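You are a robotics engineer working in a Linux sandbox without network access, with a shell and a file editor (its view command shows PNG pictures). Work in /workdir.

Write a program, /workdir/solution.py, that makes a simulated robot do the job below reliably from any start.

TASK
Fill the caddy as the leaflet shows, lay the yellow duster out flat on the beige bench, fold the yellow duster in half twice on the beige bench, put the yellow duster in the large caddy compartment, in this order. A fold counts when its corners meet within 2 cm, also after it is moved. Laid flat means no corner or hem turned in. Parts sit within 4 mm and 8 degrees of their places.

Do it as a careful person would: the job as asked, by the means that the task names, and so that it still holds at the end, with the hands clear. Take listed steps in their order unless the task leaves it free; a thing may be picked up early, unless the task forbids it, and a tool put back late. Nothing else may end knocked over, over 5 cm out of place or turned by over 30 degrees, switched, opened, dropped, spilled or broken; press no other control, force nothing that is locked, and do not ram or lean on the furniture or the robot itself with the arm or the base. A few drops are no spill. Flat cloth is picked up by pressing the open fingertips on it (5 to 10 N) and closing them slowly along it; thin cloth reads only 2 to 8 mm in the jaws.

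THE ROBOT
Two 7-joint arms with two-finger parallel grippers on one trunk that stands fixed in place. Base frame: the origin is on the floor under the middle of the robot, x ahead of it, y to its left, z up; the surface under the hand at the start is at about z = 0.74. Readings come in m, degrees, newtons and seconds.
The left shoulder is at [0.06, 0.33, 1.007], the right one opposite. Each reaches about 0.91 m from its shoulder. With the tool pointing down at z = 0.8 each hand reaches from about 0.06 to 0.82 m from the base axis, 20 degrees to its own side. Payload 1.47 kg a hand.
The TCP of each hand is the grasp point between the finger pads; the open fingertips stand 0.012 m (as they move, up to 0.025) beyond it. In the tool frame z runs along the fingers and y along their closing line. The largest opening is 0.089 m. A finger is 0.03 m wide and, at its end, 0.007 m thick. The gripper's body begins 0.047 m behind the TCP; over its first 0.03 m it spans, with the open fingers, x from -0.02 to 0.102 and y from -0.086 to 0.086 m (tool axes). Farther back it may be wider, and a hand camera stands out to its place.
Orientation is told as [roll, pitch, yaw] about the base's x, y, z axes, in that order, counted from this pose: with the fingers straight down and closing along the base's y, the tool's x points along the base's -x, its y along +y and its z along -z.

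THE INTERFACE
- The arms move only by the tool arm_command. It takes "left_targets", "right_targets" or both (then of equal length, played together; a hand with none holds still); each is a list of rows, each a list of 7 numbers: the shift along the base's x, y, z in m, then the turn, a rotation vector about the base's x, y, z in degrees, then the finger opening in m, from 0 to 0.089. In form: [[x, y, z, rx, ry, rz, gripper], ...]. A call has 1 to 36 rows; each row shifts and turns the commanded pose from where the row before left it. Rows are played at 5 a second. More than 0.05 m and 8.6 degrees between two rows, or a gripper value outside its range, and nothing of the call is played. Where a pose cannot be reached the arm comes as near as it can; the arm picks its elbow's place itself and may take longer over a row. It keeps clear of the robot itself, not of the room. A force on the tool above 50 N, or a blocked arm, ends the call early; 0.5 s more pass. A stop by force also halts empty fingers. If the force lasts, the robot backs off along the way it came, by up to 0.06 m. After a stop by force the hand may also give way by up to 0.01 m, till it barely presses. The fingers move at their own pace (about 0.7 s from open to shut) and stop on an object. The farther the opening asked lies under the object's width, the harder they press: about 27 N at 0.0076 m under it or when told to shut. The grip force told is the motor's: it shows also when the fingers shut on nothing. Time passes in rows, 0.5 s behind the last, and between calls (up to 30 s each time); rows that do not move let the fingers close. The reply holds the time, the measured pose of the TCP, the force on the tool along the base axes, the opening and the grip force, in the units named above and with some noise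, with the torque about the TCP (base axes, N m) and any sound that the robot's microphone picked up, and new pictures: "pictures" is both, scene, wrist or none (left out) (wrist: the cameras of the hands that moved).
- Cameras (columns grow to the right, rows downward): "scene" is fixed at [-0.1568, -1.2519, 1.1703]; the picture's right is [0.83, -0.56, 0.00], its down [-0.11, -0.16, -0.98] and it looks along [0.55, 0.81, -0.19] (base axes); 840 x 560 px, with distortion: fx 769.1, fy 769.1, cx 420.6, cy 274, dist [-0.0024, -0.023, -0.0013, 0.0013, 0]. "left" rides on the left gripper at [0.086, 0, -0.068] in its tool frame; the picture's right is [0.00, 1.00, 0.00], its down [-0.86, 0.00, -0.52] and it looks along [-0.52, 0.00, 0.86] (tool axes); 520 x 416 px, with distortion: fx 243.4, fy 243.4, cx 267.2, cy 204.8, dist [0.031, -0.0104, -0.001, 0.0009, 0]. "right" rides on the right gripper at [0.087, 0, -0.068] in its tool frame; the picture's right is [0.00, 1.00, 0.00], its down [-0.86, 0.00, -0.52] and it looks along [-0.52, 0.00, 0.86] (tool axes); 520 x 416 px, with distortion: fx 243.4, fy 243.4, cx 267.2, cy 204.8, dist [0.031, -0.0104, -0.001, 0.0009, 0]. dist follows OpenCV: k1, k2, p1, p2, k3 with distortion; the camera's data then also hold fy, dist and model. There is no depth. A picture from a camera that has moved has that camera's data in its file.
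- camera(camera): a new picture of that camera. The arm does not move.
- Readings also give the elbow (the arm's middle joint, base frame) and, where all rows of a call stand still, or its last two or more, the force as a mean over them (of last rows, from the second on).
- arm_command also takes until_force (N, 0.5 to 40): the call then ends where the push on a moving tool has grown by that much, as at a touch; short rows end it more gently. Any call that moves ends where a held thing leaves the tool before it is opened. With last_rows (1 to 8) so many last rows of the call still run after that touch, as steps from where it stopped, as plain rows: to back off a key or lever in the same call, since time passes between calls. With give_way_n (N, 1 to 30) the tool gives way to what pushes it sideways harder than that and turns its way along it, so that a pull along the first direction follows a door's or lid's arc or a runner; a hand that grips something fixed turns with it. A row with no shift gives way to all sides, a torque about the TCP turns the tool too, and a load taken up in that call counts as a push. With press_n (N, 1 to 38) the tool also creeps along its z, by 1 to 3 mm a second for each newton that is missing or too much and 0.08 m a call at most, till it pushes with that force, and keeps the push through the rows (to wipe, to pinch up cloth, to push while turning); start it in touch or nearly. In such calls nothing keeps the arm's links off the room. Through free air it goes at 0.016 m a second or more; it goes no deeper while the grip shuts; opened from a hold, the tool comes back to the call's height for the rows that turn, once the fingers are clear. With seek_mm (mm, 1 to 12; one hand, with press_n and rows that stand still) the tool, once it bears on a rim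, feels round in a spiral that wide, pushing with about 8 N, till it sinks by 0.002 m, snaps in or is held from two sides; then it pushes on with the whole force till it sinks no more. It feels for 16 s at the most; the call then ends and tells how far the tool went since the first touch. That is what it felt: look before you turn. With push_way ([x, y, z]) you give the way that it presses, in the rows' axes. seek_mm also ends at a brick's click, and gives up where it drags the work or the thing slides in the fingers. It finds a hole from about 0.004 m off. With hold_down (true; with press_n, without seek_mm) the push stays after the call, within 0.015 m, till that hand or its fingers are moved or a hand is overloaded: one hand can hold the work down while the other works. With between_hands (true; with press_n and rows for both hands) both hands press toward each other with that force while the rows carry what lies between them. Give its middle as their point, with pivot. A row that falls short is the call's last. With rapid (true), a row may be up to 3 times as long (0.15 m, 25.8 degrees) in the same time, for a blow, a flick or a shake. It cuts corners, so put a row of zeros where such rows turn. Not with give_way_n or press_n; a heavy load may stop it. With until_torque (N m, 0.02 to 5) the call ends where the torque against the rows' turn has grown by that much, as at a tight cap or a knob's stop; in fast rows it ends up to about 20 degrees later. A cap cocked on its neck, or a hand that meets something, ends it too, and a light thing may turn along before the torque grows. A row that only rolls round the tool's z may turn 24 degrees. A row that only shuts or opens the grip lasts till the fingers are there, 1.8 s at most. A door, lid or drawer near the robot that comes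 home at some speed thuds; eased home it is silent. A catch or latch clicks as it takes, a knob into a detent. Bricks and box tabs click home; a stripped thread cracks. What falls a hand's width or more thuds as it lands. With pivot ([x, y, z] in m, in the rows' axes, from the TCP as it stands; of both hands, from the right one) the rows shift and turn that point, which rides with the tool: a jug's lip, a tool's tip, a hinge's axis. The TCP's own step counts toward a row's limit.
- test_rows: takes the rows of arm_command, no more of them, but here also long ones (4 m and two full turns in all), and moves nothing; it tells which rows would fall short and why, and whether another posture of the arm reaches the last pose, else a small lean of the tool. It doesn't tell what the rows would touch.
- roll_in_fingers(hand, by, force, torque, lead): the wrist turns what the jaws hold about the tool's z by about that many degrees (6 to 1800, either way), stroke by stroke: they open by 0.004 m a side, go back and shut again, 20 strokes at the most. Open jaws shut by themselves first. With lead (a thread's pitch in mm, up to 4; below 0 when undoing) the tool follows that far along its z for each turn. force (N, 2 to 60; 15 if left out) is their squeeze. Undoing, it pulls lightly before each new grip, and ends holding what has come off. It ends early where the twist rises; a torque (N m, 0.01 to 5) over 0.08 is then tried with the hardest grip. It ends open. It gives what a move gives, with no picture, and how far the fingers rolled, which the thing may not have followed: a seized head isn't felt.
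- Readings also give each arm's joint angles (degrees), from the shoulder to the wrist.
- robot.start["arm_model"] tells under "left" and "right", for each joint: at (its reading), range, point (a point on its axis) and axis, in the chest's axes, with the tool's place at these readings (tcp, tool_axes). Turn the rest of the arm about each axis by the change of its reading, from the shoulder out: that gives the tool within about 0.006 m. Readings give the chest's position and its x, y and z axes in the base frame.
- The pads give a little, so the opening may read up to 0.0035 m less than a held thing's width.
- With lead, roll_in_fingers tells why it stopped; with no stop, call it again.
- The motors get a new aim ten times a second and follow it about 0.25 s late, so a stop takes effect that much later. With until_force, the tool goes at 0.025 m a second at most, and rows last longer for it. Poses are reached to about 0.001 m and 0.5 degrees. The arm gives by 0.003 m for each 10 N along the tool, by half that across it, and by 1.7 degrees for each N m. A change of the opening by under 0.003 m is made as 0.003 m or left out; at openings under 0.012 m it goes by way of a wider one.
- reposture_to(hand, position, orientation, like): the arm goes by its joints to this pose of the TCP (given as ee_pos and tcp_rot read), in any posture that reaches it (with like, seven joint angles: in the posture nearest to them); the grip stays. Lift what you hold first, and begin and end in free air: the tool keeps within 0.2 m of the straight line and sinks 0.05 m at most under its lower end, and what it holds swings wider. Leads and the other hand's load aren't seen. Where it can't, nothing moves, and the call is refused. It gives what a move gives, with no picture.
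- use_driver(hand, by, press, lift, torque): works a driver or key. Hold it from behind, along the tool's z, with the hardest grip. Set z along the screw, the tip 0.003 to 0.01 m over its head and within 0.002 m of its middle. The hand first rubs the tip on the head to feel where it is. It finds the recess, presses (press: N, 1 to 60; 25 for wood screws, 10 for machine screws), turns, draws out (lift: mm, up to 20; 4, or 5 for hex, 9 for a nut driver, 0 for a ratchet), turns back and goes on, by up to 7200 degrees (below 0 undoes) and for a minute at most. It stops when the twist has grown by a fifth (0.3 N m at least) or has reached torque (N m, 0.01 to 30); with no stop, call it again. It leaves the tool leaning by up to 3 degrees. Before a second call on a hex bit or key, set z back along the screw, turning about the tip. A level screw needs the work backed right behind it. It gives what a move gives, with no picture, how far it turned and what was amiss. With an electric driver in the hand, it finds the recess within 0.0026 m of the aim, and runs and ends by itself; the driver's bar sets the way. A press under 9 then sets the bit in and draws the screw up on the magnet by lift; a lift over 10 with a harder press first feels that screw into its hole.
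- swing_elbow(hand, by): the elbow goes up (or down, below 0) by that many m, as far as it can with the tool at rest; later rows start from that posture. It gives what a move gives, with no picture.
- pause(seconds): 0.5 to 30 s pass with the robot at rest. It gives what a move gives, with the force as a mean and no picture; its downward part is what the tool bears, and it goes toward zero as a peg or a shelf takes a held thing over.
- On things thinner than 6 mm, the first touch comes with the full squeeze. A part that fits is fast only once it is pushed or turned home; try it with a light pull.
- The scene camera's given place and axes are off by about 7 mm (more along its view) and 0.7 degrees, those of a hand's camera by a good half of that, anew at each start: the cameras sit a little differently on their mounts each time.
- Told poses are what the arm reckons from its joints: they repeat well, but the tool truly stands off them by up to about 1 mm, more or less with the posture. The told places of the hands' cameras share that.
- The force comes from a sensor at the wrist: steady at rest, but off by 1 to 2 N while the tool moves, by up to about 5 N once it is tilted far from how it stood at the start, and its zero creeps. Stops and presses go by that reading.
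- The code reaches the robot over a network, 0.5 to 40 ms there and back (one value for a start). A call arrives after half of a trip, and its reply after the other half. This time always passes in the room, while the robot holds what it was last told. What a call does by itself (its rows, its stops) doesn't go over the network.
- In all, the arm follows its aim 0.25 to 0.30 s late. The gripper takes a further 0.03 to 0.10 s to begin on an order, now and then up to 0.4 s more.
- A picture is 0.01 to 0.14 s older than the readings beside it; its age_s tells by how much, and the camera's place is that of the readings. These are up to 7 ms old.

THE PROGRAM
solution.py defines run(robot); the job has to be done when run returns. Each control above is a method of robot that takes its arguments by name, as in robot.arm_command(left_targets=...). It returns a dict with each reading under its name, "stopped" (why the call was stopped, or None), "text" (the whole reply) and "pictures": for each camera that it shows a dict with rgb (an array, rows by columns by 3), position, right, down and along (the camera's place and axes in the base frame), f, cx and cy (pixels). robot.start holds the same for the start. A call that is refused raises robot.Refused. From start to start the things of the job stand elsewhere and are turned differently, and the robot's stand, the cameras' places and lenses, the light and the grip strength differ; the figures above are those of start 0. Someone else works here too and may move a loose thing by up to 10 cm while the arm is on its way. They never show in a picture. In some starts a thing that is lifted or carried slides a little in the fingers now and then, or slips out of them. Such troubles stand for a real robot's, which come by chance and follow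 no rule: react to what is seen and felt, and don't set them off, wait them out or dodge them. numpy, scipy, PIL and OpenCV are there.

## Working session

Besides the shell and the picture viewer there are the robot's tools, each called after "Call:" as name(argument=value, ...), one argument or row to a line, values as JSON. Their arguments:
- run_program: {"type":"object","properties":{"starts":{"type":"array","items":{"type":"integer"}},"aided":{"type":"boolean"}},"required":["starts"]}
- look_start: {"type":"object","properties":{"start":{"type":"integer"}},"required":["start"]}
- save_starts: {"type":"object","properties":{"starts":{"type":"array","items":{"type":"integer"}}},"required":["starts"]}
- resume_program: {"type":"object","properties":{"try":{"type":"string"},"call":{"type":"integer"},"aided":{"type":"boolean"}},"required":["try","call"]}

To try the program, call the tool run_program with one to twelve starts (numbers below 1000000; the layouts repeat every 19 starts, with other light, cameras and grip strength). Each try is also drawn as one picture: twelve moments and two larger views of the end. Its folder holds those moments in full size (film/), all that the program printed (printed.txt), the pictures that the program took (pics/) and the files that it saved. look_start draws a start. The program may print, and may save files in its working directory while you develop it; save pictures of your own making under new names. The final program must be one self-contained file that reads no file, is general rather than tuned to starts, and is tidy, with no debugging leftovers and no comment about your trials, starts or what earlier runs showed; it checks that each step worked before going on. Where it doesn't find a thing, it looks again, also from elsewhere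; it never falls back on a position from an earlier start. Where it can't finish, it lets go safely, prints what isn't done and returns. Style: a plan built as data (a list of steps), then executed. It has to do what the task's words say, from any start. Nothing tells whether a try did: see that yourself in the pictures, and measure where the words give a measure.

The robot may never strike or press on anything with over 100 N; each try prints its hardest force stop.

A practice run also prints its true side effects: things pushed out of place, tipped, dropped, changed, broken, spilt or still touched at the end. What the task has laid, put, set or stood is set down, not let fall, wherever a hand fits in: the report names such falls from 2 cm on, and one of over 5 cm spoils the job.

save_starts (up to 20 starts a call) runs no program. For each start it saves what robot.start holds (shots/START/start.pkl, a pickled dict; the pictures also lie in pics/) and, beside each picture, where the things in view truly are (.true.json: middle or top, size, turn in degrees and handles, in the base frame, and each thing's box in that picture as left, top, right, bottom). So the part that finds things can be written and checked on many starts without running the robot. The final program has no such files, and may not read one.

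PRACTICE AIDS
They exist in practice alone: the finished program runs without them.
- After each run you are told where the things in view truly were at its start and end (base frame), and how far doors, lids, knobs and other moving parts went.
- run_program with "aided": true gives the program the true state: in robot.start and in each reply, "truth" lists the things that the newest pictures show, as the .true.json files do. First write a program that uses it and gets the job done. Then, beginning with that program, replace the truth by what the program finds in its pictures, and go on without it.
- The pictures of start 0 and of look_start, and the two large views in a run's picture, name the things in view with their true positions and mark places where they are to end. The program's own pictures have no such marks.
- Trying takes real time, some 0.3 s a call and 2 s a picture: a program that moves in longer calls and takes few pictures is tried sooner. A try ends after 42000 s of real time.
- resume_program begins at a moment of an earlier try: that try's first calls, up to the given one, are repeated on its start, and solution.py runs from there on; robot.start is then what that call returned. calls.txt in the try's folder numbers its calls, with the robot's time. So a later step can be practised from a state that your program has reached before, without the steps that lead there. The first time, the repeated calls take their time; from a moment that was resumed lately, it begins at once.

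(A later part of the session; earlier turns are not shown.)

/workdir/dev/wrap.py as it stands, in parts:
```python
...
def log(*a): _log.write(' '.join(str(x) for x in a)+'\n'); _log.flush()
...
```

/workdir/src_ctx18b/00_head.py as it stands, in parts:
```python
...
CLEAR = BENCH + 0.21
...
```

Call:
run_program(
  starts=[600,601,602,603,604,605,606,607,608,609,610,611],
  aided=true,
)

```text
start 600: the program ran to its end; ended at 499 s after 323 calls; force stops 0; side effects: none; picture: runs/120_start600/film.png
truly, at the start (base frame, m): caddy middle [0.62, 0.41, 0.765], turned -90.0 degrees; long divider middle [0.444, 0.41, 0.765], turned -90.0 degrees; short divider middle [0.479, 0.476, 0.765], turned -90.0 degrees; short divider middle [0.479, 0.344, 0.765], turned -90.0 degrees; glass spray bottle middle [0.387, 0.31, 0.816], turned -43.0 degrees; cream cleaner bottle middle [0.448, 0.591, 0.811], turned 69.0 degrees; pink sponge middle [0.396, 0.421, 0.77], turned -100.0 degrees; yellow duster middle [0.525, -0.057, 0.757], its own corners [[0.58, 0.012, 0.742], [0.641, -0.052, 0.743], [0.409, -0.121, 0.741], [0.492, 0.028, 0.752]], 37% lying open; beige bench top [0.63, -0.28, 0.74], turned -90.0 degrees; large caddy compartment top [0.62, 0.464, 0.743], turned -90.0 degrees
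truly, at the end (base frame, m): caddy middle [0.624, 0.406, 0.765], turned -90.0 degrees; long divider middle [0.623, 0.359, 0.766], turned 0.0 degrees; short divider middle [0.59, 0.304, 0.766], turned -90.0 degrees; short divider middle [0.658, 0.305, 0.766], turned 90.0 degrees; glass spray bottle middle [0.387, 0.31, 0.816], turned -43.0 degrees; cream cleaner bottle middle [0.448, 0.591, 0.811], turned 69.0 degrees; pink sponge middle [0.396, 0.421, 0.77], turned -100.0 degrees; yellow duster middle [0.525, -0.057, 0.757], its own corners [[0.58, 0.012, 0.742], [0.641, -0.052, 0.743], [0.409, -0.121, 0.741], [0.492, 0.028, 0.752]], 37% lying open; beige bench top [0.63, -0.28, 0.74], turned -90.0 degrees; large caddy compartment top [0.624, 0.46, 0.743], turned -90.0 degrees

start 601: the program ran to its end; ended at 928 s after 588 calls; force stops 0; side effects: none; picture: runs/120_start601/film.png
truly, at the start (base frame, m): caddy middle [0.67, 0.36, 0.765], turned -90.0 degrees; long divider middle [0.494, 0.36, 0.765], turned -90.0 degrees; short divider middle [0.529, 0.426, 0.765], turned -90.0 degrees; short divider middle [0.529, 0.294, 0.765], turned -90.0 degrees; glass spray bottle middle [0.592, 0.572, 0.816], turned -27.0 degrees; cream cleaner bottle middle [0.42, 0.539, 0.811], turned -168.0 degrees; pink sponge middle [0.424, 0.184, 0.77], turned -71.0 degrees; yellow duster middle [0.63, -0.079, 0.755], its own corners [[0.724, -0.023, 0.741], [0.755, -0.11, 0.741], [0.509, -0.161, 0.741], [0.584, 0.029, 0.741]], 39% lying open; beige bench top [0.68, -0.33, 0.74], turned -90.0 degrees; large caddy compartment top [0.67, 0.414, 0.743], turned -90.0 degrees
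truly, at the end (base frame, m): caddy middle [0.67, 0.361, 0.765], turned -90.0 degrees; long divider middle [0.67, 0.315, 0.766], turned -180.0 degrees; short divider middle [0.637, 0.26, 0.766], turned 90.0 degrees; short divider middle [0.704, 0.26, 0.766], turned 90.0 degrees; glass spray bottle middle [0.592, 0.572, 0.816], turned -27.0 degrees; cream cleaner bottle middle [0.42, 0.539, 0.811], turned -168.0 degrees; pink sponge middle [0.416, 0.184, 0.77], turned -81.0 degrees; yellow duster middle [0.628, -0.082, 0.754], its own corners [[0.723, -0.023, 0.741], [0.757, -0.111, 0.741], [0.513, -0.161, 0.741], [0.557, 0.035, 0.741]], 41% lying open; beige bench top [0.68, -0.33, 0.74], turned -90.0 degrees; large caddy compartment top [0.67, 0.415, 0.743], turned -90.0 degrees
Looking again: the near short divider is not in the hand.

start 602: the program ran to its end; ended at 181 s after 99 calls; force stops 0; side effects: none; picture: runs/120_start602/film.png
truly, at the start (base frame, m): caddy middle [0.57, 0.46, 0.765], turned -90.0 degrees; long divider middle [0.394, 0.46, 0.765], turned -90.0 degrees; short divider middle [0.429, 0.526, 0.765], turned -90.0 degrees; short divider middle [0.429, 0.394, 0.765], turned -90.0 degrees; glass spray bottle middle [0.332, 0.344, 0.816], turned 164.0 degrees; cream cleaner bottle middle [0.338, 0.617, 0.811], turned -140.0 degrees; pink sponge middle [0.333, 0.425, 0.77], turned 161.0 degrees; yellow duster middle [0.463, 0.045, 0.755], its own corners [[0.538, 0.106, 0.746], [0.581, 0.005, 0.741], [0.338, 0.015, 0.741], [0.434, 0.155, 0.741]], 39% lying open; beige bench top [0.58, -0.23, 0.74], turned -90.0 degrees; large caddy compartment top [0.57, 0.514, 0.743], turned -90.0 degrees
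truly, at the end (base frame, m): caddy middle [0.575, 0.46, 0.765], turned -90.0 degrees; long divider middle [0.452, 0.457, 0.75], turned -90.0 degrees; short divider middle [0.428, 0.526, 0.765], turned -90.0 degrees; short divider middle [0.428, 0.394, 0.765], turned -90.0 degrees; glass spray bottle middle [0.332, 0.344, 0.816], turned 164.0 degrees; cream cleaner bottle middle [0.338, 0.617, 0.811], turned -140.0 degrees; pink sponge middle [0.333, 0.425, 0.77], turned 161.0 degrees; yellow duster middle [0.463, 0.045, 0.755], its own corners [[0.538, 0.106, 0.746], [0.581, 0.005, 0.741], [0.338, 0.015, 0.741], [0.434, 0.155, 0.741]], 39% lying open; beige bench top [0.58, -0.23, 0.74], turned -90.0 degrees; large caddy compartment top [0.575, 0.514, 0.743], turned -90.0 degrees

start 603: the program ran to its end; ended at 716 s after 461 calls; force stops 0; side effects: none; picture: runs/120_start603/film.png
truly, at the start (base frame, m): caddy middle [0.52, 0.46, 0.765], turned -90.0 degrees; long divider middle [0.344, 0.46, 0.765], turned -90.0 degrees; short divider middle [0.379, 0.526, 0.765], turned -90.0 degrees; short divider middle [0.379, 0.394, 0.765], turned -90.0 degrees; glass spray bottle middle [0.273, 0.223, 0.816], turned -165.0 degrees; cream cleaner bottle middle [0.338, 0.665, 0.811], turned -159.0 degrees; pink sponge middle [0.282, 0.423, 0.77], turned 104.0 degrees; yellow duster middle [0.482, 0.011, 0.755], its own corners [[0.55, 0.06, 0.743], [0.588, -0.023, 0.741], [0.362, -0.095, 0.744], [0.442, 0.159, 0.741]], 44% lying open; beige bench top [0.53, -0.23, 0.74], turned -90.0 degrees; large caddy compartment top [0.52, 0.514, 0.743], turned -90.0 degrees
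truly, at the end (base frame, m): caddy middle [0.52, 0.458, 0.765], turned -90.0 degrees; long divider middle [0.52, 0.411, 0.766], turned 180.0 degrees; short divider middle [0.485, 0.357, 0.766], turned -91.0 degrees; short divider middle [0.554, 0.357, 0.766], turned -90.0 degrees; glass spray bottle middle [0.273, 0.223, 0.816], turned -165.0 degrees; cream cleaner bottle middle [0.338, 0.665, 0.811], turned -159.0 degrees; pink sponge middle [0.282, 0.423, 0.77], turned 104.0 degrees; yellow duster middle [0.482, 0.011, 0.755], its own corners [[0.55, 0.06, 0.743], [0.588, -0.023, 0.741], [0.362, -0.095, 0.744], [0.442, 0.159, 0.741]], 44% lying open; beige bench top [0.53, -0.23, 0.74], turned -90.0 degrees; large caddy compartment top [0.52, 0.512, 0.743], turned -90.0 degrees; leaflet middle [0.734, 0.46, 0.873], turned -90.0 degrees

start 604: the program ran to its end; ended at 125 s after 76 calls; force stops 0; side effects: none; picture: runs/120_start604/film.png
truly, at the start (base frame, m): caddy middle [0.62, 0.41, 0.765], turned -90.0 degrees; long divider middle [0.444, 0.41, 0.765], turned -90.0 degrees; short divider middle [0.479, 0.476, 0.765], turned -90.0 degrees; short divider middle [0.479, 0.344, 0.765], turned -90.0 degrees; glass spray bottle middle [0.393, 0.277, 0.816], turned 11.0 degrees; cream cleaner bottle middle [0.452, 0.6, 0.811], turned 1.0 degrees; pink sponge middle [0.375, 0.454, 0.77], turned 114.0 degrees; yellow duster middle [0.498, -0.036, 0.755], its own corners [[0.552, 0.03, 0.745], [0.612, -0.047, 0.741], [0.406, -0.166, 0.741], [0.433, 0.079, 0.741]], 38% lying open; beige bench top [0.63, -0.28, 0.74], turned -90.0 degrees; large caddy compartment top [0.62, 0.464, 0.743], turned -90.0 degrees
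truly, at the end (base frame, m): caddy middle [0.62, 0.41, 0.765], turned -90.0 degrees; long divider middle [0.498, 0.392, 0.753], turned -90.0 degrees; short divider middle [0.477, 0.476, 0.765], turned -90.0 degrees; short divider middle [0.477, 0.344, 0.765], turned -90.0 degrees; glass spray bottle middle [0.393, 0.277, 0.816], turned 11.0 degrees; cream cleaner bottle middle [0.452, 0.6, 0.811], turned 1.0 degrees; pink sponge middle [0.375, 0.454, 0.77], turned 114.0 degrees; yellow duster middle [0.498, -0.036, 0.755], its own corners [[0.552, 0.03, 0.745], [0.612, -0.047, 0.741], [0.406, -0.166, 0.741], [0.433, 0.079, 0.741]], 38% lying open; beige bench top [0.63, -0.28, 0.74], turned -90.0 degrees; large caddy compartment top [0.62, 0.464, 0.743], turned -90.0 degrees

start 605: the program ran to its end; ended at 756 s after 466 calls; force stops 2, the hardest at 87 N; side effects: none; picture: runs/120_start605/film.png
truly, at the start (base frame, m): caddy middle [0.52, 0.51, 0.765], turned -90.0 degrees; long divider middle [0.344, 0.51, 0.765], turned -90.0 degrees; short divider middle [0.379, 0.576, 0.765], turned -90.0 degrees; short divider middle [0.379, 0.444, 0.765], turned -90.0 degrees; glass spray bottle middle [0.271, 0.252, 0.816], turned 86.0 degrees; cream cleaner bottle middle [0.278, 0.668, 0.811], turned -139.0 degrees; pink sponge middle [0.374, 0.703, 0.77], turned 97.0 degrees; yellow duster middle [0.469, 0.072, 0.756], its own corners [[0.544, 0.152, 0.741], [0.591, 0.053, 0.741], [0.354, 0.055, 0.743], [0.44, 0.182, 0.741]], 38% lying open; beige bench top [0.53, -0.18, 0.74], turned -90.0 degrees; large caddy compartment top [0.52, 0.564, 0.743], turned -90.0 degrees
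truly, at the end (base frame, m): caddy middle [0.526, 0.509, 0.765], turned -89.0 degrees; long divider middle [0.526, 0.463, 0.766], turned 0.0 degrees; short divider middle [0.493, 0.408, 0.766], turned -89.0 degrees; short divider middle [0.561, 0.408, 0.766], turned 91.0 degrees; glass spray bottle middle [0.271, 0.252, 0.816], turned 86.0 degrees; cream cleaner bottle middle [0.278, 0.668, 0.811], turned -139.0 degrees; pink sponge middle [0.374, 0.703, 0.77], turned 97.0 degrees; yellow duster middle [0.469, 0.072, 0.756], its own corners [[0.544, 0.152, 0.741], [0.591, 0.053, 0.741], [0.354, 0.055, 0.743], [0.44, 0.182, 0.741]], 38% lying open; beige bench top [0.53, -0.18, 0.74], turned -90.0 degrees; large caddy compartment top [0.525, 0.563, 0.743], turned -89.0 degrees; folded blue t-shirt middle [0.38, -0.86, 0.771], turned -89.0 degrees; folded blue t-shirt middle [0.39, -0.856, 0.75], turned -91.0 degrees; leaflet middle [0.734, 0.51, 0.873], turned -90.0 degrees

start 606: the program ran to its end; ended at 662 s after 419 calls; force stops 0; side effects: none; picture: runs/120_start606/film.png
truly, at the start (base frame, m): caddy middle [0.513, 0.381, 0.765], turned -91.0 degrees; long divider middle [0.344, 0.36, 0.765], turned -90.0 degrees; short divider middle [0.379, 0.426, 0.765], turned -90.0 degrees; short divider middle [0.379, 0.294, 0.765], turned -90.0 degrees; glass spray bottle middle [0.29, 0.2, 0.816], turned 93.0 degrees; cream cleaner bottle middle [0.282, 0.455, 0.811], turned 11.0 degrees; pink sponge middle [0.294, 0.306, 0.77], turned -90.0 degrees; yellow duster middle [0.421, -0.046, 0.754], its own corners [[0.487, 0.004, 0.741], [0.531, -0.067, 0.748], [0.316, -0.07, 0.741], [0.348, 0.083, 0.741]], 41% lying open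; beige bench top [0.53, -0.33, 0.74], turned -90.0 degrees; large caddy compartment top [0.514, 0.435, 0.743], turned -91.0 degrees; leaflet middle [0.736, 0.365, 0.873], turned -90.0 degrees
truly, at the end (base frame, m): caddy middle [0.515, 0.381, 0.765], turned -90.0 degrees; long divider middle [0.515, 0.335, 0.766], turned -1.0 degrees; short divider middle [0.481, 0.281, 0.766], turned 90.0 degrees; short divider middle [0.548, 0.28, 0.766], turned -90.0 degrees; glass spray bottle middle [0.29, 0.2, 0.816], turned 93.0 degrees; cream cleaner bottle middle [0.282, 0.455, 0.811], turned 11.0 degrees; pink sponge middle [0.294, 0.306, 0.77], turned -90.0 degrees; yellow duster middle [0.421, -0.046, 0.754], its own corners [[0.487, 0.004, 0.741], [0.531, -0.067, 0.748], [0.316, -0.07, 0.741], [0.348, 0.083, 0.741]], 41% lying open; beige bench top [0.53, -0.33, 0.74], turned -90.0 degrees; large caddy compartment top [0.516, 0.435, 0.743], turned -90.0 degrees; leaflet middle [0.736, 0.365, 0.873], turned -90.0 degrees
Looking again: the far short divider is not in the hand.

start 607: the program ran to its end; ended at 683 s after 448 calls; force stops 0; side effects: none; picture: runs/120_start607/film.png
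truly, at the start (base frame, m): caddy middle [0.66, 0.4, 0.765], turned -88.0 degrees; long divider middle [0.494, 0.36, 0.765], turned -90.0 degrees; short divider middle [0.529, 0.426, 0.765], turned -90.0 degrees; short divider middle [0.529, 0.294, 0.765], turned -90.0 degrees; glass spray bottle middle [0.42, 0.34, 0.816], turned -147.0 degrees; cream cleaner bottle middle [0.502, 0.582, 0.811], turned 12.0 degrees; pink sponge middle [0.426, 0.461, 0.77], turned 109.0 degrees; yellow duster middle [0.647, -0.095, 0.753], its own corners [[0.719, -0.029, 0.741], [0.767, -0.117, 0.741], [0.55, -0.074, 0.741], [0.622, 0.025, 0.743]], 37% lying open; beige bench top [0.68, -0.33, 0.74], turned -90.0 degrees; large caddy compartment top [0.658, 0.453, 0.743], turned -88.0 degrees
truly, at the end (base frame, m): caddy middle [0.66, 0.399, 0.765], turned -88.0 degrees; long divider middle [0.662, 0.354, 0.766], turned -178.0 degrees; short divider middle [0.63, 0.297, 0.766], turned 92.0 degrees; short divider middle [0.698, 0.299, 0.766], turned -88.0 degrees; glass spray bottle middle [0.42, 0.34, 0.816], turned -147.0 degrees; cream cleaner bottle middle [0.502, 0.582, 0.811], turned 12.0 degrees; pink sponge middle [0.426, 0.461, 0.77], turned 109.0 degrees; yellow duster middle [0.647, -0.095, 0.753], its own corners [[0.719, -0.029, 0.741], [0.767, -0.117, 0.741], [0.55, -0.074, 0.741], [0.622, 0.025, 0.743]], 37% lying open; beige bench top [0.68, -0.33, 0.74], turned -90.0 degrees; large caddy compartment top [0.658, 0.453, 0.743], turned -88.0 degrees

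start 608: the program ran to its end; ended at 822 s after 510 calls; force stops 0; side effects: none; picture: runs/120_start608/film.png
truly, at the start (base frame, m): caddy middle [0.663, 0.256, 0.765], turned -90.0 degrees; long divider middle [0.494, 0.26, 0.765], turned -90.0 degrees; short divider middle [0.529, 0.326, 0.765], turned -90.0 degrees; short divider middle [0.529, 0.194, 0.765], turned -90.0 degrees; glass spray bottle middle [0.418, 0.305, 0.816], turned 104.0 degrees; cream cleaner bottle middle [0.545, 0.462, 0.811], turned -123.0 degrees; pink sponge middle [0.414, 0.115, 0.77], turned 27.0 degrees; yellow duster middle [0.604, -0.171, 0.756], its own corners [[0.657, -0.09, 0.742], [0.719, -0.166, 0.741], [0.494, -0.203, 0.741], [0.604, -0.07, 0.745]], 33% lying open; beige bench top [0.68, -0.43, 0.74], turned -90.0 degrees; large caddy compartment top [0.663, 0.31, 0.743], turned -90.0 degrees
truly, at the end (base frame, m): caddy middle [0.662, 0.257, 0.765], turned -90.0 degrees; long divider middle [0.662, 0.211, 0.766], turned 0.0 degrees; short divider middle [0.529, 0.326, 0.765], turned -90.0 degrees; short divider middle [0.566, -0.175, 0.763], turned 90.0 degrees; glass spray bottle middle [0.418, 0.305, 0.816], turned 104.0 degrees; cream cleaner bottle middle [0.545, 0.462, 0.811], turned -123.0 degrees; pink sponge middle [0.414, 0.115, 0.77], turned 27.0 degrees; yellow duster middle [0.632, -0.171, 0.754], its own corners [[0.668, -0.09, 0.741], [0.742, -0.158, 0.741], [0.501, -0.229, 0.741], [0.642, -0.069, 0.752]], 34% lying open; beige bench top [0.68, -0.43, 0.74], turned -90.0 degrees; large caddy compartment top [0.663, 0.311, 0.743], turned -90.0 degrees
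Looking again: the far short divider is not in the hand.
Looking again: the left arm finds no way beside the wall.
Looking again: the left arm finds no way beside the wall.
Looking again: the left arm finds no way beside the wall.

start 609: the program ran to its end; ended at 422 s after 278 calls; force stops 0; side effects: none; picture: runs/120_start609/film.png
truly, at the start (base frame, m): caddy middle [0.52, 0.41, 0.765], turned -90.0 degrees; long divider middle [0.344, 0.41, 0.765], turned -90.0 degrees; short divider middle [0.379, 0.476, 0.765], turned -90.0 degrees; short divider middle [0.379, 0.344, 0.765], turned -90.0 degrees; glass spray bottle middle [0.267, 0.348, 0.816], turned -33.0 degrees; cream cleaner bottle middle [0.356, 0.6, 0.811], turned -24.0 degrees; pink sponge middle [0.293, 0.475, 0.77], turned -78.0 degrees; yellow duster middle [0.482, -0.068, 0.754], its own corners [[0.515, 0.018, 0.741], [0.594, -0.031, 0.745], [0.425, -0.221, 0.741], [0.361, 0.003, 0.741]], 40% lying open; beige bench top [0.53, -0.28, 0.74], turned -90.0 degrees; large caddy compartment top [0.52, 0.464, 0.743], turned -90.0 degrees; leaflet middle [0.734, 0.41, 0.873], turned -90.0 degrees
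truly, at the end (base frame, m): caddy middle [0.525, 0.407, 0.765], turned -89.0 degrees; long divider middle [0.526, 0.361, 0.766], turned -179.0 degrees; short divider middle [0.491, 0.305, 0.766], turned -89.0 degrees; short divider middle [0.56, 0.306, 0.766], turned 91.0 degrees; glass spray bottle middle [0.267, 0.348, 0.816], turned -33.0 degrees; cream cleaner bottle middle [0.356, 0.6, 0.811], turned -24.0 degrees; pink sponge middle [0.293, 0.475, 0.77], turned -78.0 degrees; yellow duster middle [0.482, -0.068, 0.754], its own corners [[0.515, 0.018, 0.741], [0.594, -0.031, 0.745], [0.425, -0.221, 0.741], [0.361, 0.003, 0.741]], 40% lying open; beige bench top [0.53, -0.28, 0.74], turned -90.0 degrees; large caddy compartment top [0.524, 0.461, 0.743], turned -89.0 degrees; leaflet middle [0.734, 0.41, 0.873], turned -90.0 degrees

start 610: the program ran to its end; ended at 520 s after 331 calls; force stops 0; side effects: none; picture: runs/120_start610/film.png
truly, at the start (base frame, m): caddy middle [0.67, 0.46, 0.765], turned -90.0 degrees; long divider middle [0.494, 0.46, 0.765], turned -90.0 degrees; short divider middle [0.529, 0.526, 0.765], turned -90.0 degrees; short divider middle [0.529, 0.394, 0.765], turned -90.0 degrees; glass spray bottle middle [0.426, 0.304, 0.816], turned 151.0 degrees; cream cleaner bottle middle [0.435, 0.617, 0.811], turned 155.0 degrees; pink sponge middle [0.424, 0.471, 0.77], turned -117.0 degrees; yellow duster middle [0.633, 0.038, 0.753], its own corners [[0.687, 0.105, 0.741], [0.752, 0.04, 0.741], [0.507, 0.006, 0.741], [0.592, 0.151, 0.741]], 39% lying open; beige bench top [0.68, -0.23, 0.74], turned -90.0 degrees; large caddy compartment top [0.67, 0.514, 0.743], turned -90.0 degrees
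truly, at the end (base frame, m): caddy middle [0.67, 0.458, 0.765], turned -90.0 degrees; long divider middle [0.67, 0.412, 0.766], turned 180.0 degrees; short divider middle [0.636, 0.357, 0.766], turned -90.0 degrees; short divider middle [0.704, 0.357, 0.766], turned 90.0 degrees; glass spray bottle middle [0.426, 0.304, 0.816], turned 151.0 degrees; cream cleaner bottle middle [0.435, 0.617, 0.811], turned 155.0 degrees; pink sponge middle [0.424, 0.471, 0.77], turned -117.0 degrees; yellow duster middle [0.633, 0.038, 0.753], its own corners [[0.687, 0.105, 0.741], [0.752, 0.04, 0.741], [0.507, 0.006, 0.741], [0.592, 0.151, 0.741]], 39% lying open; beige bench top [0.68, -0.23, 0.74], turned -90.0 degrees; large caddy compartment top [0.67, 0.512, 0.743], turned -90.0 degrees

start 611: the program ran to its end; ended at 1075 s after 658 calls; force stops 0; side effects: none; picture: runs/120_start611/film.png
truly, at the start (base frame, m): caddy middle [0.561, 0.49, 0.765], turned -89.0 degrees; long divider middle [0.394, 0.46, 0.765], turned -90.0 degrees; short divider middle [0.429, 0.526, 0.765], turned -90.0 degrees; short divider middle [0.429, 0.394, 0.765], turned -90.0 degrees; glass spray bottle middle [0.333, 0.311, 0.816], turned -95.0 degrees; cream cleaner bottle middle [0.34, 0.668, 0.811], turned 144.0 degrees; pink sponge middle [0.332, 0.466, 0.77], turned -115.0 degrees; yellow duster middle [0.487, 0.067, 0.755], its own corners [[0.545, 0.135, 0.741], [0.602, 0.048, 0.741], [0.378, 0.067, 0.741], [0.434, 0.191, 0.741]], 37% lying open; beige bench top [0.58, -0.23, 0.74], turned -90.0 degrees; large caddy compartment top [0.56, 0.544, 0.743], turned -89.0 degrees; leaflet middle [0.789, 0.489, 0.873], turned -88.0 degrees
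truly, at the end (base frame, m): caddy middle [0.56, 0.491, 0.765], turned -89.0 degrees; long divider middle [0.561, 0.445, 0.766], turned -179.0 degrees; short divider middle [0.528, 0.39, 0.766], turned 91.0 degrees; short divider middle [0.596, 0.391, 0.766], turned -89.0 degrees; glass spray bottle middle [0.333, 0.311, 0.816], turned -95.0 degrees; cream cleaner bottle middle [0.34, 0.668, 0.811], turned 144.0 degrees; pink sponge middle [0.332, 0.466, 0.77], turned -115.0 degrees; yellow duster middle [0.487, 0.067, 0.755], its own corners [[0.545, 0.135, 0.741], [0.602, 0.048, 0.741], [0.378, 0.067, 0.741], [0.434, 0.191, 0.741]], 37% lying open; beige bench top [0.58, -0.23, 0.74], turned -90.0 degrees; large caddy compartment top [0.559, 0.545, 0.743], turned -89.0 degrees
```

```bash
cd /workdir && cat > tools/dr.sh <<'EOF'
#!/bin/bash
for d in /workdir/runs/$1_*; do grep -E '^(DROP|FAILED|FITTED|DRAG|RESCUE|CLEAR|ASIDE|LOST)' $d/log.txt | sed 's/ short divider//; s/ divider//' | awk -v r=${d##*start} '/^DROP/{printf "%s %s ", r, substr($0,6); next} /^FITTED/{print "ok", $NF; next} /^FAILED/{print substr($0,1,110); next} {printf "%s", substr($1,1,1)}'; done | tr -d '[]' | sed 's/\.0,/,/g'
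EOF
chmod +x tools/dr.sh; tools/dr.sh 120
```

```text
600 long 0.32 (-116, -14, 18, -90, 37) DRok 274
600 far 0.46 (-143, 66, 25, -90, 1), (-30, -95, 17, 90, 90) Rok 439
600 near 0.73 (-33, -102, 26, -90, 0), (35, -101, 26, 90, 0) ok 496
601 long 0.21 (-176, 8, 31, -90, 3) RRok 252
601 far 0.65 (-141, 67, 25, -90, 1), (62, -100, 29, -52, 68) CARARok 611
601 near 0.65 (-14, -96, 52, 95, 90), (34, -100, 26, 90, 2) RRLRok 925
602 long 0.31 (-122, -10, 13, -90, 56) DFAILED long Trouble('the long divider lies where it cannot be taken') 
603 long 0.59 (-9, -51, 34, -171, 92) Rok 191
603 far 0.39 (-143, 68, 25, -90, 1), (-48, -94, 18, -87, 90) RAok 459
603 near 0.45 (-57, 6, 5, -90, 90), (33, -99, 26, -90, 0) DDRok 711
604 long 0.35 (-121, -19, 13, -90, 56) FAILED long Trouble('the long divider lies where it cannot be taken') 
605 long 0.63 (5, -45, 49, -179, 14) RRok 263
605 far 0.25 (-142, 65, 25, -90, 1), (-123, -70, 11, -90, 62) DDRok 512
605 near 0.2 (-123, 63, 11, -89, 114), (34, -101, 26, 91, 0) DDRok 753
606 long 0.28 (-158, -12, 15, -90, 90) DDDRok 336
RLDok 557
ok 659
607 long 0.45 (-22, -42, 51, -178, 15) RRok 247
607 far 0.75 (-131, 32, 25, -90, 1), (34, -101, 26, -88, 0) ok 304
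607 near 0.49 (-41, -95, 17, 92, 90), (34, -101, 26, -88, 0) DCARAok 680
608 long 0.25 (-174, 3, 25, -90, 10) ok 123
608 far 0.33 (-135, 70, 25, -90, 1), (-34, -101, 5, -161, 90) CADRLRRRDRFAILED far Trouble('the far short was not found') 
609 long 0.46 (-29, -50, 38, -174, 91) Rok 198
609 far 0.42 (-144, 68, 25, -90, 1), (1, -97, 16, -103, 90) Rok 358
609 near 0.73 (-36, -100, 26, -89, 2), (33, -99, 26, 91, 0) ok 419
610 long 0.54 (-5, -62, 34, -177, 91) Rok 194
610 far 0.58 (-140, 68, 25, -90, 1), (-6, -96, 5, -91, 90) Rok 360
610 near 0.63 (-11, -103, 27, -40, 74), (35, -99, 26, 90, 3) Rok 517
611 long 0.73 (-1, -46, 55, -179, 4) Rok 223
611 far 0.34 (-130, 38, 25, -90, 1), (-65, -96, 5, -91, 90) CADDDDDDRAok 823
611 near 0.41 (-21, -21, 5, 3, 90), (34, -101, 26, -89, 1) DDRok 1072
```

```bash
cd /workdir && ls src | head -30 && wc -l src/*.py && tools/dr.sh 120 | head -80
```

```text
00_head.py
10_hands.py
20_view.py
30_things.py
35_fallen.py
40_grips.py
45_rescue.py
50_scene.py
60_caddy.py
70_sheet.py
80_duster.py
90_plan.py
   190 src/00_head.py
   272 src/10_hands.py
    91 src/20_view.py
   215 src/30_things.py
   119 src/35_fallen.py
   110 src/40_grips.py
   242 src/45_rescue.py
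   242 src/50_scene.py
   383 src/60_caddy.py
   190 src/70_sheet.py
   503 src/80_duster.py
    50 src/90_plan.py
  2607 total
600 long 0.32 (-116, -14, 18, -90, 37) DRok 274
600 far 0.46 (-143, 66, 25, -90, 1), (-30, -95, 17, 90, 90) Rok 439
600 near 0.73 (-33, -102, 26, -90, 0), (35, -101, 26, 90, 0) ok 496
601 long 0.21 (-176, 8, 31, -90, 3) RRok 252
601 far 0.65 (-141, 67, 25, -90, 1), (62, -100, 29, -52, 68) CARARok 611
601 near 0.65 (-14, -96, 52, 95, 90), (34, -100, 26, 90, 2) RRLRok 925
602 long 0.31 (-122, -10, 13, -90, 56) DFAILED long Trouble('the long divider lies where it cannot be taken') 
603 long 0.59 (-9, -51, 34, -171, 92) Rok 191
603 far 0.39 (-143, 68, 25, -90, 1), (-48, -94, 18, -87, 90) RAok 459
603 near 0.45 (-57, 6, 5, -90, 90), (33, -99, 26, -90, 0) DDRok 711
604 long 0.35 (-121, -19, 13, -90, 56) FAILED long Trouble('the long divider lies where it cannot be taken') 
605 long 0.63 (5, -45, 49, -179, 14) RRok 263
605 far 0.25 (-142, 65, 25, -90, 1), (-123, -70, 11, -90, 62) DDRok 512
605 near 0.2 (-123, 63, 11, -89, 114), (34, -101, 26, 91, 0) DDRok 753
606 long 0.28 (-158, -12, 15, -90, 90) DDDRok 336
RLDok 557
ok 659
607 long 0.45 (-22, -42, 51, -178, 15) RRok 247
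607 far 0.75 (-131, 32, 25, -90, 1), (34, -101, 26, -88, 0) ok 304
607 near 0.49 (-41, -95, 17, 92, 90), (34, -101, 26, -88, 0) DCARAok 680
608 long 0.25 (-174, 3, 25, -90, 10) ok 123
608 far 0.33 (-135, 70, 25, -90, 1), (-34, -101, 5, -161, 90) CADRLRRRDRFAILED far Trouble('the far short was not found') 
609 long 0.46 (-29, -50, 38, -174, 91) Rok 198
609 far 0.42 (-144, 68, 25, -90, 1), (1, -97, 16, -103, 90) Rok 358
609 near 0.73 (-36, -100, 26, -89, 2), (33, -99, 26, 91, 0) ok 419
610 long 0.54 (-5, -62, 34, -177, 91) Rok 194
610 far 0.58 (-140, 68, 25, -90, 1), (-6, -96, 5, -91, 90) Rok 360
610 near 0.63 (-11, -103, 27, -40, 74), (35, -99, 26, 90, 3) Rok 517
611 long 0.73 (-1, -46, 55, -179, 4) Rok 223
611 far 0.34 (-130, 38, 25, -90, 1), (-65, -96, 5, -91, 90) CADDDDDDRAok 823
611 near 0.41 (-21, -21, 5, 3, 90), (34, -101, 26, -89, 1) DDRok 1072
```

```bash
cd /workdir && cat src/45_rescue.py
```

```text
# ---------------------------------------------------------------- planning how to stand a fallen part up

def holds_of(shape):
    """Where a shape can be held: closing line, jaws, point between the pads, the tips' reaches past it, and a cost."""
    if shape.round:
        body = Jaws(0.049, 0.068, 0.0)
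        return [(heading(roll), jaws, UP * (BENCH + height), (0.012, 0.005), cost) for roll in range(0, 180, 15)
                for jaws, height, cost in ((body, 0.06, 0), (body, 0.075, 0.3), (body, 0.035, 1), (NECK, 0.128, 2))]
    if shape is SPONGE:
        return [(closing, jaws, shape.middle + (0, y, 0), (0.012, 0.005, -0.002), cost + abs(y) / 0.03)
                for closing, jaws, offsets, cost in ((AHEAD, PAD.jaws, (0, -0.02, 0.02), 0),
                                                     (UP, Jaws(0.06, 0.078, 0.042), (0, -0.02, 0.02), 0),
                                                     (ACROSS, Jaws(0.084, OPEN, 0.066), (0,), 2)) for y in offsets]
    offsets = [y for y in (0, -0.025, 0.025, -0.05, 0.05, -0.075, 0.075) if abs(y) < shape.body[:, 1].max() - 0.015]
    return [(closing, jaws, shape.middle + (0, y, 0), reaches, cost + abs(y) / 0.04) for y in offsets
            for closing, jaws, reaches, cost in ((AHEAD, replace(FACES, approach=0.024), (0.004, -0.006), 0),
                                                 (UP, EDGES, (-0.004,), 3))]


def overhangs(shape, grip):
    """How far a held divider stands out toward the camera, and on the other side."""
    tips = grip.point + tip_length(grip.jaws.width) * grip.axes[:, 2]
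    return shape.body[:, 1].max() + vec(-1, 1) * tips[1] * np.sign(grip.axes[1, 0])


def grips_on(shape, lie):
    """All ways to take a shape as it lies with the tool no more than about half-way from upright to level.

    A divider's edges are taken with the corners of the fingertips, and so that the other hand can take its end."""
    for (closing, jaws, point, reaches, cost), side in product(holds_of(shape), (1, -1)):
        square = AHEAD if closing[2] else UP
        for ahead in turn(np.outer((15, 165, 195, 345) if jaws is EDGES else range(0, 360, 15), closing)) @ square:
            downward = -lie.axes[2] @ ahead
            for rank, reach in enumerate(reaches if downward > 0.6 else ()):
                axes = np.column_stack([np.cross(side * closing, ahead), side * closing, ahead])
                grip = Grip(point + (reach - tip_length(jaws.width)) * ahead, axes, jaws,
                            cost + 0.5 * rank + 2 * (1 - downward) + 3 * abs(lie.axes[2] @ closing))
                if jaws is not EDGES or overhangs(shape, grip)[1] > 0.068:
                    yield grip


def stances(shape):
    """The ways in which a shape rests on the bench, as its axes, in groups from standing to lying."""
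    if shape.round:
        return [[np.eye(3)], [turn(AHEAD * 90) @ turn(UP * roll) for roll in range(0, 360, 15)]]
    upright, on_end = (list(turn(np.outer(angles, AHEAD))) for angles in ((0, 180), (90, 270)))
    flat = [turn((0, angle, 0)) for angle in (90, 270)]
    return [upright, on_end, flat] if shape is SPONGE else [upright, flat]


def resting(shape, axes, spot):
    """The shape with those axes, at rest on a level spot."""
    return Lie(spot - UP * ((shape.body - shape.middle) @ axes[2]).min(), axes, shape.middle)


def stance_of(shape, lie, slack):
    """The number of the stance within so many degrees of which the shape lies, and its axes set level; or None."""
    for number, group in enumerate(stances(shape)):
        up = level(lie.axes[2]) if shape.round and number else max((axes[2] for axes in group), key=lie.axes[2].dot)
        if up @ lie.axes[2] > math.cos(math.radians(slack)):
            return number, lie.axes @ turn(np.degrees(np.cross(up, lie.axes[2])))
    return None, lie.axes


def standing(shape, lie):
    """The pose of a shape that stands upright, or upside down if that is the same."""
    return Pose(*lie.middle[:2], bearing(lie.axes[:, 0]), lie.middle[2] - shape.middle[2])


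class Rescue:
    """Plans the moves by which a part gets to stand on a free spot."""

    def __init__(self, hands, scene, part, shunned=None):
        self.hands, self.scene, self.part, self.shape, self.shunned = hands, scene, part, part.shape, shunned
        self.firm = np.concatenate([scene.obstacles(part), scene.caddy.world(RIBS)])
        self.obstacles = np.concatenate([self.firm, scene.cloth])
        self.tree = cKDTree(self.obstacles)
        self.spots = scene.free_spots(self.obstacles)
        self.patience = 0

    def room(self, grip, lie, obstacles):
        """The least gap round the gripper on its way to the grip, along its own axis; 0 if the arm cannot do it."""
        (place, axes), opening = grip.on(lie), grip.jaws.approach
        heights = np.minimum(*(gripper_corners(place, axes, one)[:, 2] for one in (opening, grip.jaws.width))) - BENCH
        if heights[:16].min() < 0.001 or heights[16:].min() < 0.006:
            return 0.0
        near = obstacles[np.linalg.norm(obstacles - place, axis=1) < 0.3]
        before = place - 0.05 * axes[:, 2]
        room = gripper_gaps(place, axes, opening, lie.world(self.shape.body), 4).min()
        for passed in (place, (place + before) / 2, before, before + UP * 0.04, before + UP * 0.08):
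            room = min(room, gripper_gaps(passed, axes, opening, near).min(initial=1.0))
            if room <= 0:
                return 0.0
        for passed in (place, before):
            joints = self.hands.posture(LEFT, passed, axes, opening)
            if joints is None or self.tree.query(self.hands.arm[LEFT].forward(joints)[0][5])[0] < 0.11:
                return 0.0
        return room

    def picks(self, lie, goal, obstacles):
        """The best grips that take the part as it lies and could also rest it in one of the goal's stances."""
        options = []
        for grip in (grip for grip in grips_on(self.shape, lie) if grip.jaws != self.shunned):
            base = min(goal, key=lambda axes: 2 * abs(axes[2] @ grip.axes[:, 1]) + axes[2] @ grip.axes[:, 2])
            _, slant, upward = base[2] @ grip.axes
            if grip.jaws is EDGES and goal[0][2, 2]:
                options.append((grip.cost, grip, None))
            elif abs(slant) < 0.15 and upward < -0.6:
                options.append((grip.cost + 2 * (1 + upward), grip, base))
        found = []
        for cost, grip, base in sorted(options, key=lambda option: option[0]):
            room = self.room(grip, lie, obstacles)
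            if room > 0.001:
                found.append((cost + max(0.01 - room, 0) / 0.004, grip, base))
            if len(found) == 24:
                break
        return [option[1:] for option in sorted(found, key=lambda option: option[0])]

    def rests(self, grip, base):
        """Yields the lies on free spots in which the part can be left with that grip and stance."""
        for spot, wrist in product(self.spots, (180, 150, 210, 120, 240, 90, 270, 60, 300, 30, 330)):
            yaw = self.hands.arm[LEFT].outward(spot) + wrist - yaw_and_lean(base @ grip.axes)[0]
            lie = resting(self.shape, turn(UP * yaw) @ base, spot)
            body = lie.world(self.shape.body)
            if (self.scene.edge_gap(body).min() > 0.015 and self.tree.query(body)[0].min() > 0.015
                    and self.room(grip, lie, self.obstacles) > 0.005):
                yield lie

    def leads_on(self, lie, stance):
        """Whether the part can be taken further from that lie."""
        self.patience -= 1
        if stance:
            return self.next_move(lie, stance - 1, self.obstacles) is not None
        start, home = standing(self.shape, lie), self.scene.home(self.part)
        return choose_grip(self.hands, self.part, start, self.part.turned_to(home), self.firm) is not None

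    def next_move(self, lie, stance, obstacles):
        """A grip, a lie in that stance and the lift to get there; a grip by the edges comes without these."""
        for grip, base in self.picks(lie, stances(self.shape)[stance], obstacles):
            if base is None:
                return grip, None, 0.0
            for goal in self.rests(grip, base):
                lift = carrying_lift(self.hands, self.part, grip, lie, goal, self.firm)
                if lift and self.patience > 0 and self.leads_on(goal, stance):
                    return grip, goal, lift
                if self.patience <= 0:
                    return None
        return None

    def first_move(self, lie):
        """The move that brings the part nearest to standing, if need be from close by the duster; or None."""
        for obstacles, stance in product((self.obstacles, self.firm), range(len(stances(self.shape)))):
            self.patience = 30
            move = self.next_move(lie, stance, obstacles)
            if move:
                return move
        return None

    def stand_for(self, grip):
        """A lie on a free spot in which a part that is held from above can be stood."""
        for goal in self.rests(grip, np.eye(3)):
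            if not self.scene.in_caddy(goal.middle) and self.leads_on(goal, 0):
                return goal
        raise Trouble(f"there is no room to set the {self.part.name} down")

    def clear_shifts(self, lie):
        """The shifts along which the part runs no further into anything than it is now, the short ones first."""
        body = lie.world(self.shape.body)
        sides = ConvexHull(body[:, :2]).equations
        outside = self.firm[self.firm[:, 2] > body[:, 2].min() + 0.002, :2] @ sides[:, :2].T + sides[:, 2]

        def gap(shift):
            return min((outside - sides[:, :2] @ shift[:2]).max(1).min(), self.scene.edge_gap(body + shift).min())

        ways = [heading(bearing(lie.axes[:, 2 if self.shape.round else 1]) + angle) for angle in range(0, 360, 15)]
        least, shifts = min(gap(0 * UP) - 0.001, 0.003), []
        for length in np.arange(0.008, 0.13, 0.008):
            ways = [way for way in ways if gap(way * length) > least]
            shifts += [way * length for way in ways]
        return shifts

    def touch_at(self, lie, spot, axes, shift, gap):
        """The shut fingertips at the spot, if the gripper keeps that gap to everything along the shift; or None."""
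        place = spot - tip_length(0.0) * axes[:, 2]
        touch = Grip((place - lie.middle) @ lie.axes + lie.own, lie.axes.T @ axes, Jaws(0.0, 0.0, 0.0))
        clear = all(self.room(touch, lie.shifted(shift * share), self.firm) > gap for share in (0, 1, 0.5, 0.25, 0.75))
        return touch if clear else None

    def drag_by(self, lie, shifts):
        """The first of the shifts by which the shut fingertips can draw the part along, with their touch; or None."""
        body = lie.world(self.shape.body)
        top = body[np.linalg.norm((body - lie.middle)[:, :2], axis=1) < 0.026, 2].max()
        for shift in shifts:
            spot = at(lie.middle - 0.006 * level(shift) * self.shape.round, top + 0.008)
            for lean, yaw in product((0, 15, 30, 40), range(0, 360, 30)):
                touch = self.touch_at(lie, spot, leaning(yaw, left_of(level(shift)) * lean), shift, 0.003)
                if touch:
                    return touch, shift
        return None

    def push_along(self, lie):
        """For a divider down between the rack and the caddy: a push on its end that takes it past a corner; or None."""
        caddy, body = self.scene.caddy, self.scene.caddy.local(lie.world(self.shape.body))
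        upper = body[body[:, 2] > RACK_TOP + 0.006]
        if not (self.part in DIVIDERS and len(upper) and body[:, 2].min() < RACK_TOP - 0.004
                and abs(body[:, 0] + CADDY_HALF[0] + 0.02).max() < 0.03 and abs(body[:, 1]).min() < CADDY_HALF[1]):
            return None
        others = np.concatenate(self.scene.bodies(self.part))
        others = others[~self.scene.in_caddy(others) & (abs(caddy.local(others)[:, 1]) > CADDY_HALF[1] - 0.02)]
        for side, yaw, lean in product((-1, 1), (180, 90, 270, 0), (0, 15, -15, 30, -30)):
            ends, x = side * body[:, 1], -CADDY_HALF[0] - (0.0135 if yaw % 180 else 0.0175)
            shift = caddy.axes[:, 1] * side * max(CADDY_HALF[1] + 0.175 - np.ptp(ends) / 2 - ends.max(), 0.06)
            spot = caddy.world((min(x, upper[:, 0].mean() + 0.005), side * (ends.min() - 0.025), RACK_TOP + 0.003))
            touch = self.touch_at(lie, spot, leaning(caddy.yaw + yaw, AHEAD * lean), shift, 0.001)
            swept = cKDTree(np.concatenate([caddy.world(body) + shift * share for share in (0.25, 0.5, 0.75, 1)]))
            if touch and swept.query(others)[0].min(initial=1.0) > 0.005:
                return touch, shift, True
        return None

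    def freeing_drag(self, lie):
        """The shortest drag to where a divider can be taken, also if it stays a little behind; or None."""
        def frees(shift):
            return all(self.picks(lie.shifted(shift - short * level(shift)), stances(self.shape)[0], self.firm)
                       for short in (0.0, 0.008))

        return self.drag_by(lie, filter(frees, self.clear_shifts(lie))) if self.part in DIVIDERS else None

    def roomiest_drag(self, lie):
        """A short drag to where the part has more room; or None."""
        body = lie.world(self.shape.body)
        hindrances = cKDTree(self.firm[self.firm[:, 2] > min(body[:, 2].max(), BENCH + 0.04), :2])

        def crowding(shift):
            moved = np.concatenate([body + shift * share for share in (0.25, 0.5, 0.75, 1)])
            gaps = np.minimum(hindrances.query(moved[:, :2])[0], self.scene.edge_gap(moved) + 0.01)
            through_wall = self.scene.in_caddy(moved) != np.tile(self.scene.in_caddy(body), 4)
            return np.exp(-gaps / 0.015).sum() + 10 * (through_wall & (moved[:, 2] < CADDY_RIM)).sum()

        shifts = [shift for shift in self.clear_shifts(lie) if norm(shift) < 0.045]
        return self.drag_by(lie, sorted(shifts, key=crowding)[:8])
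```

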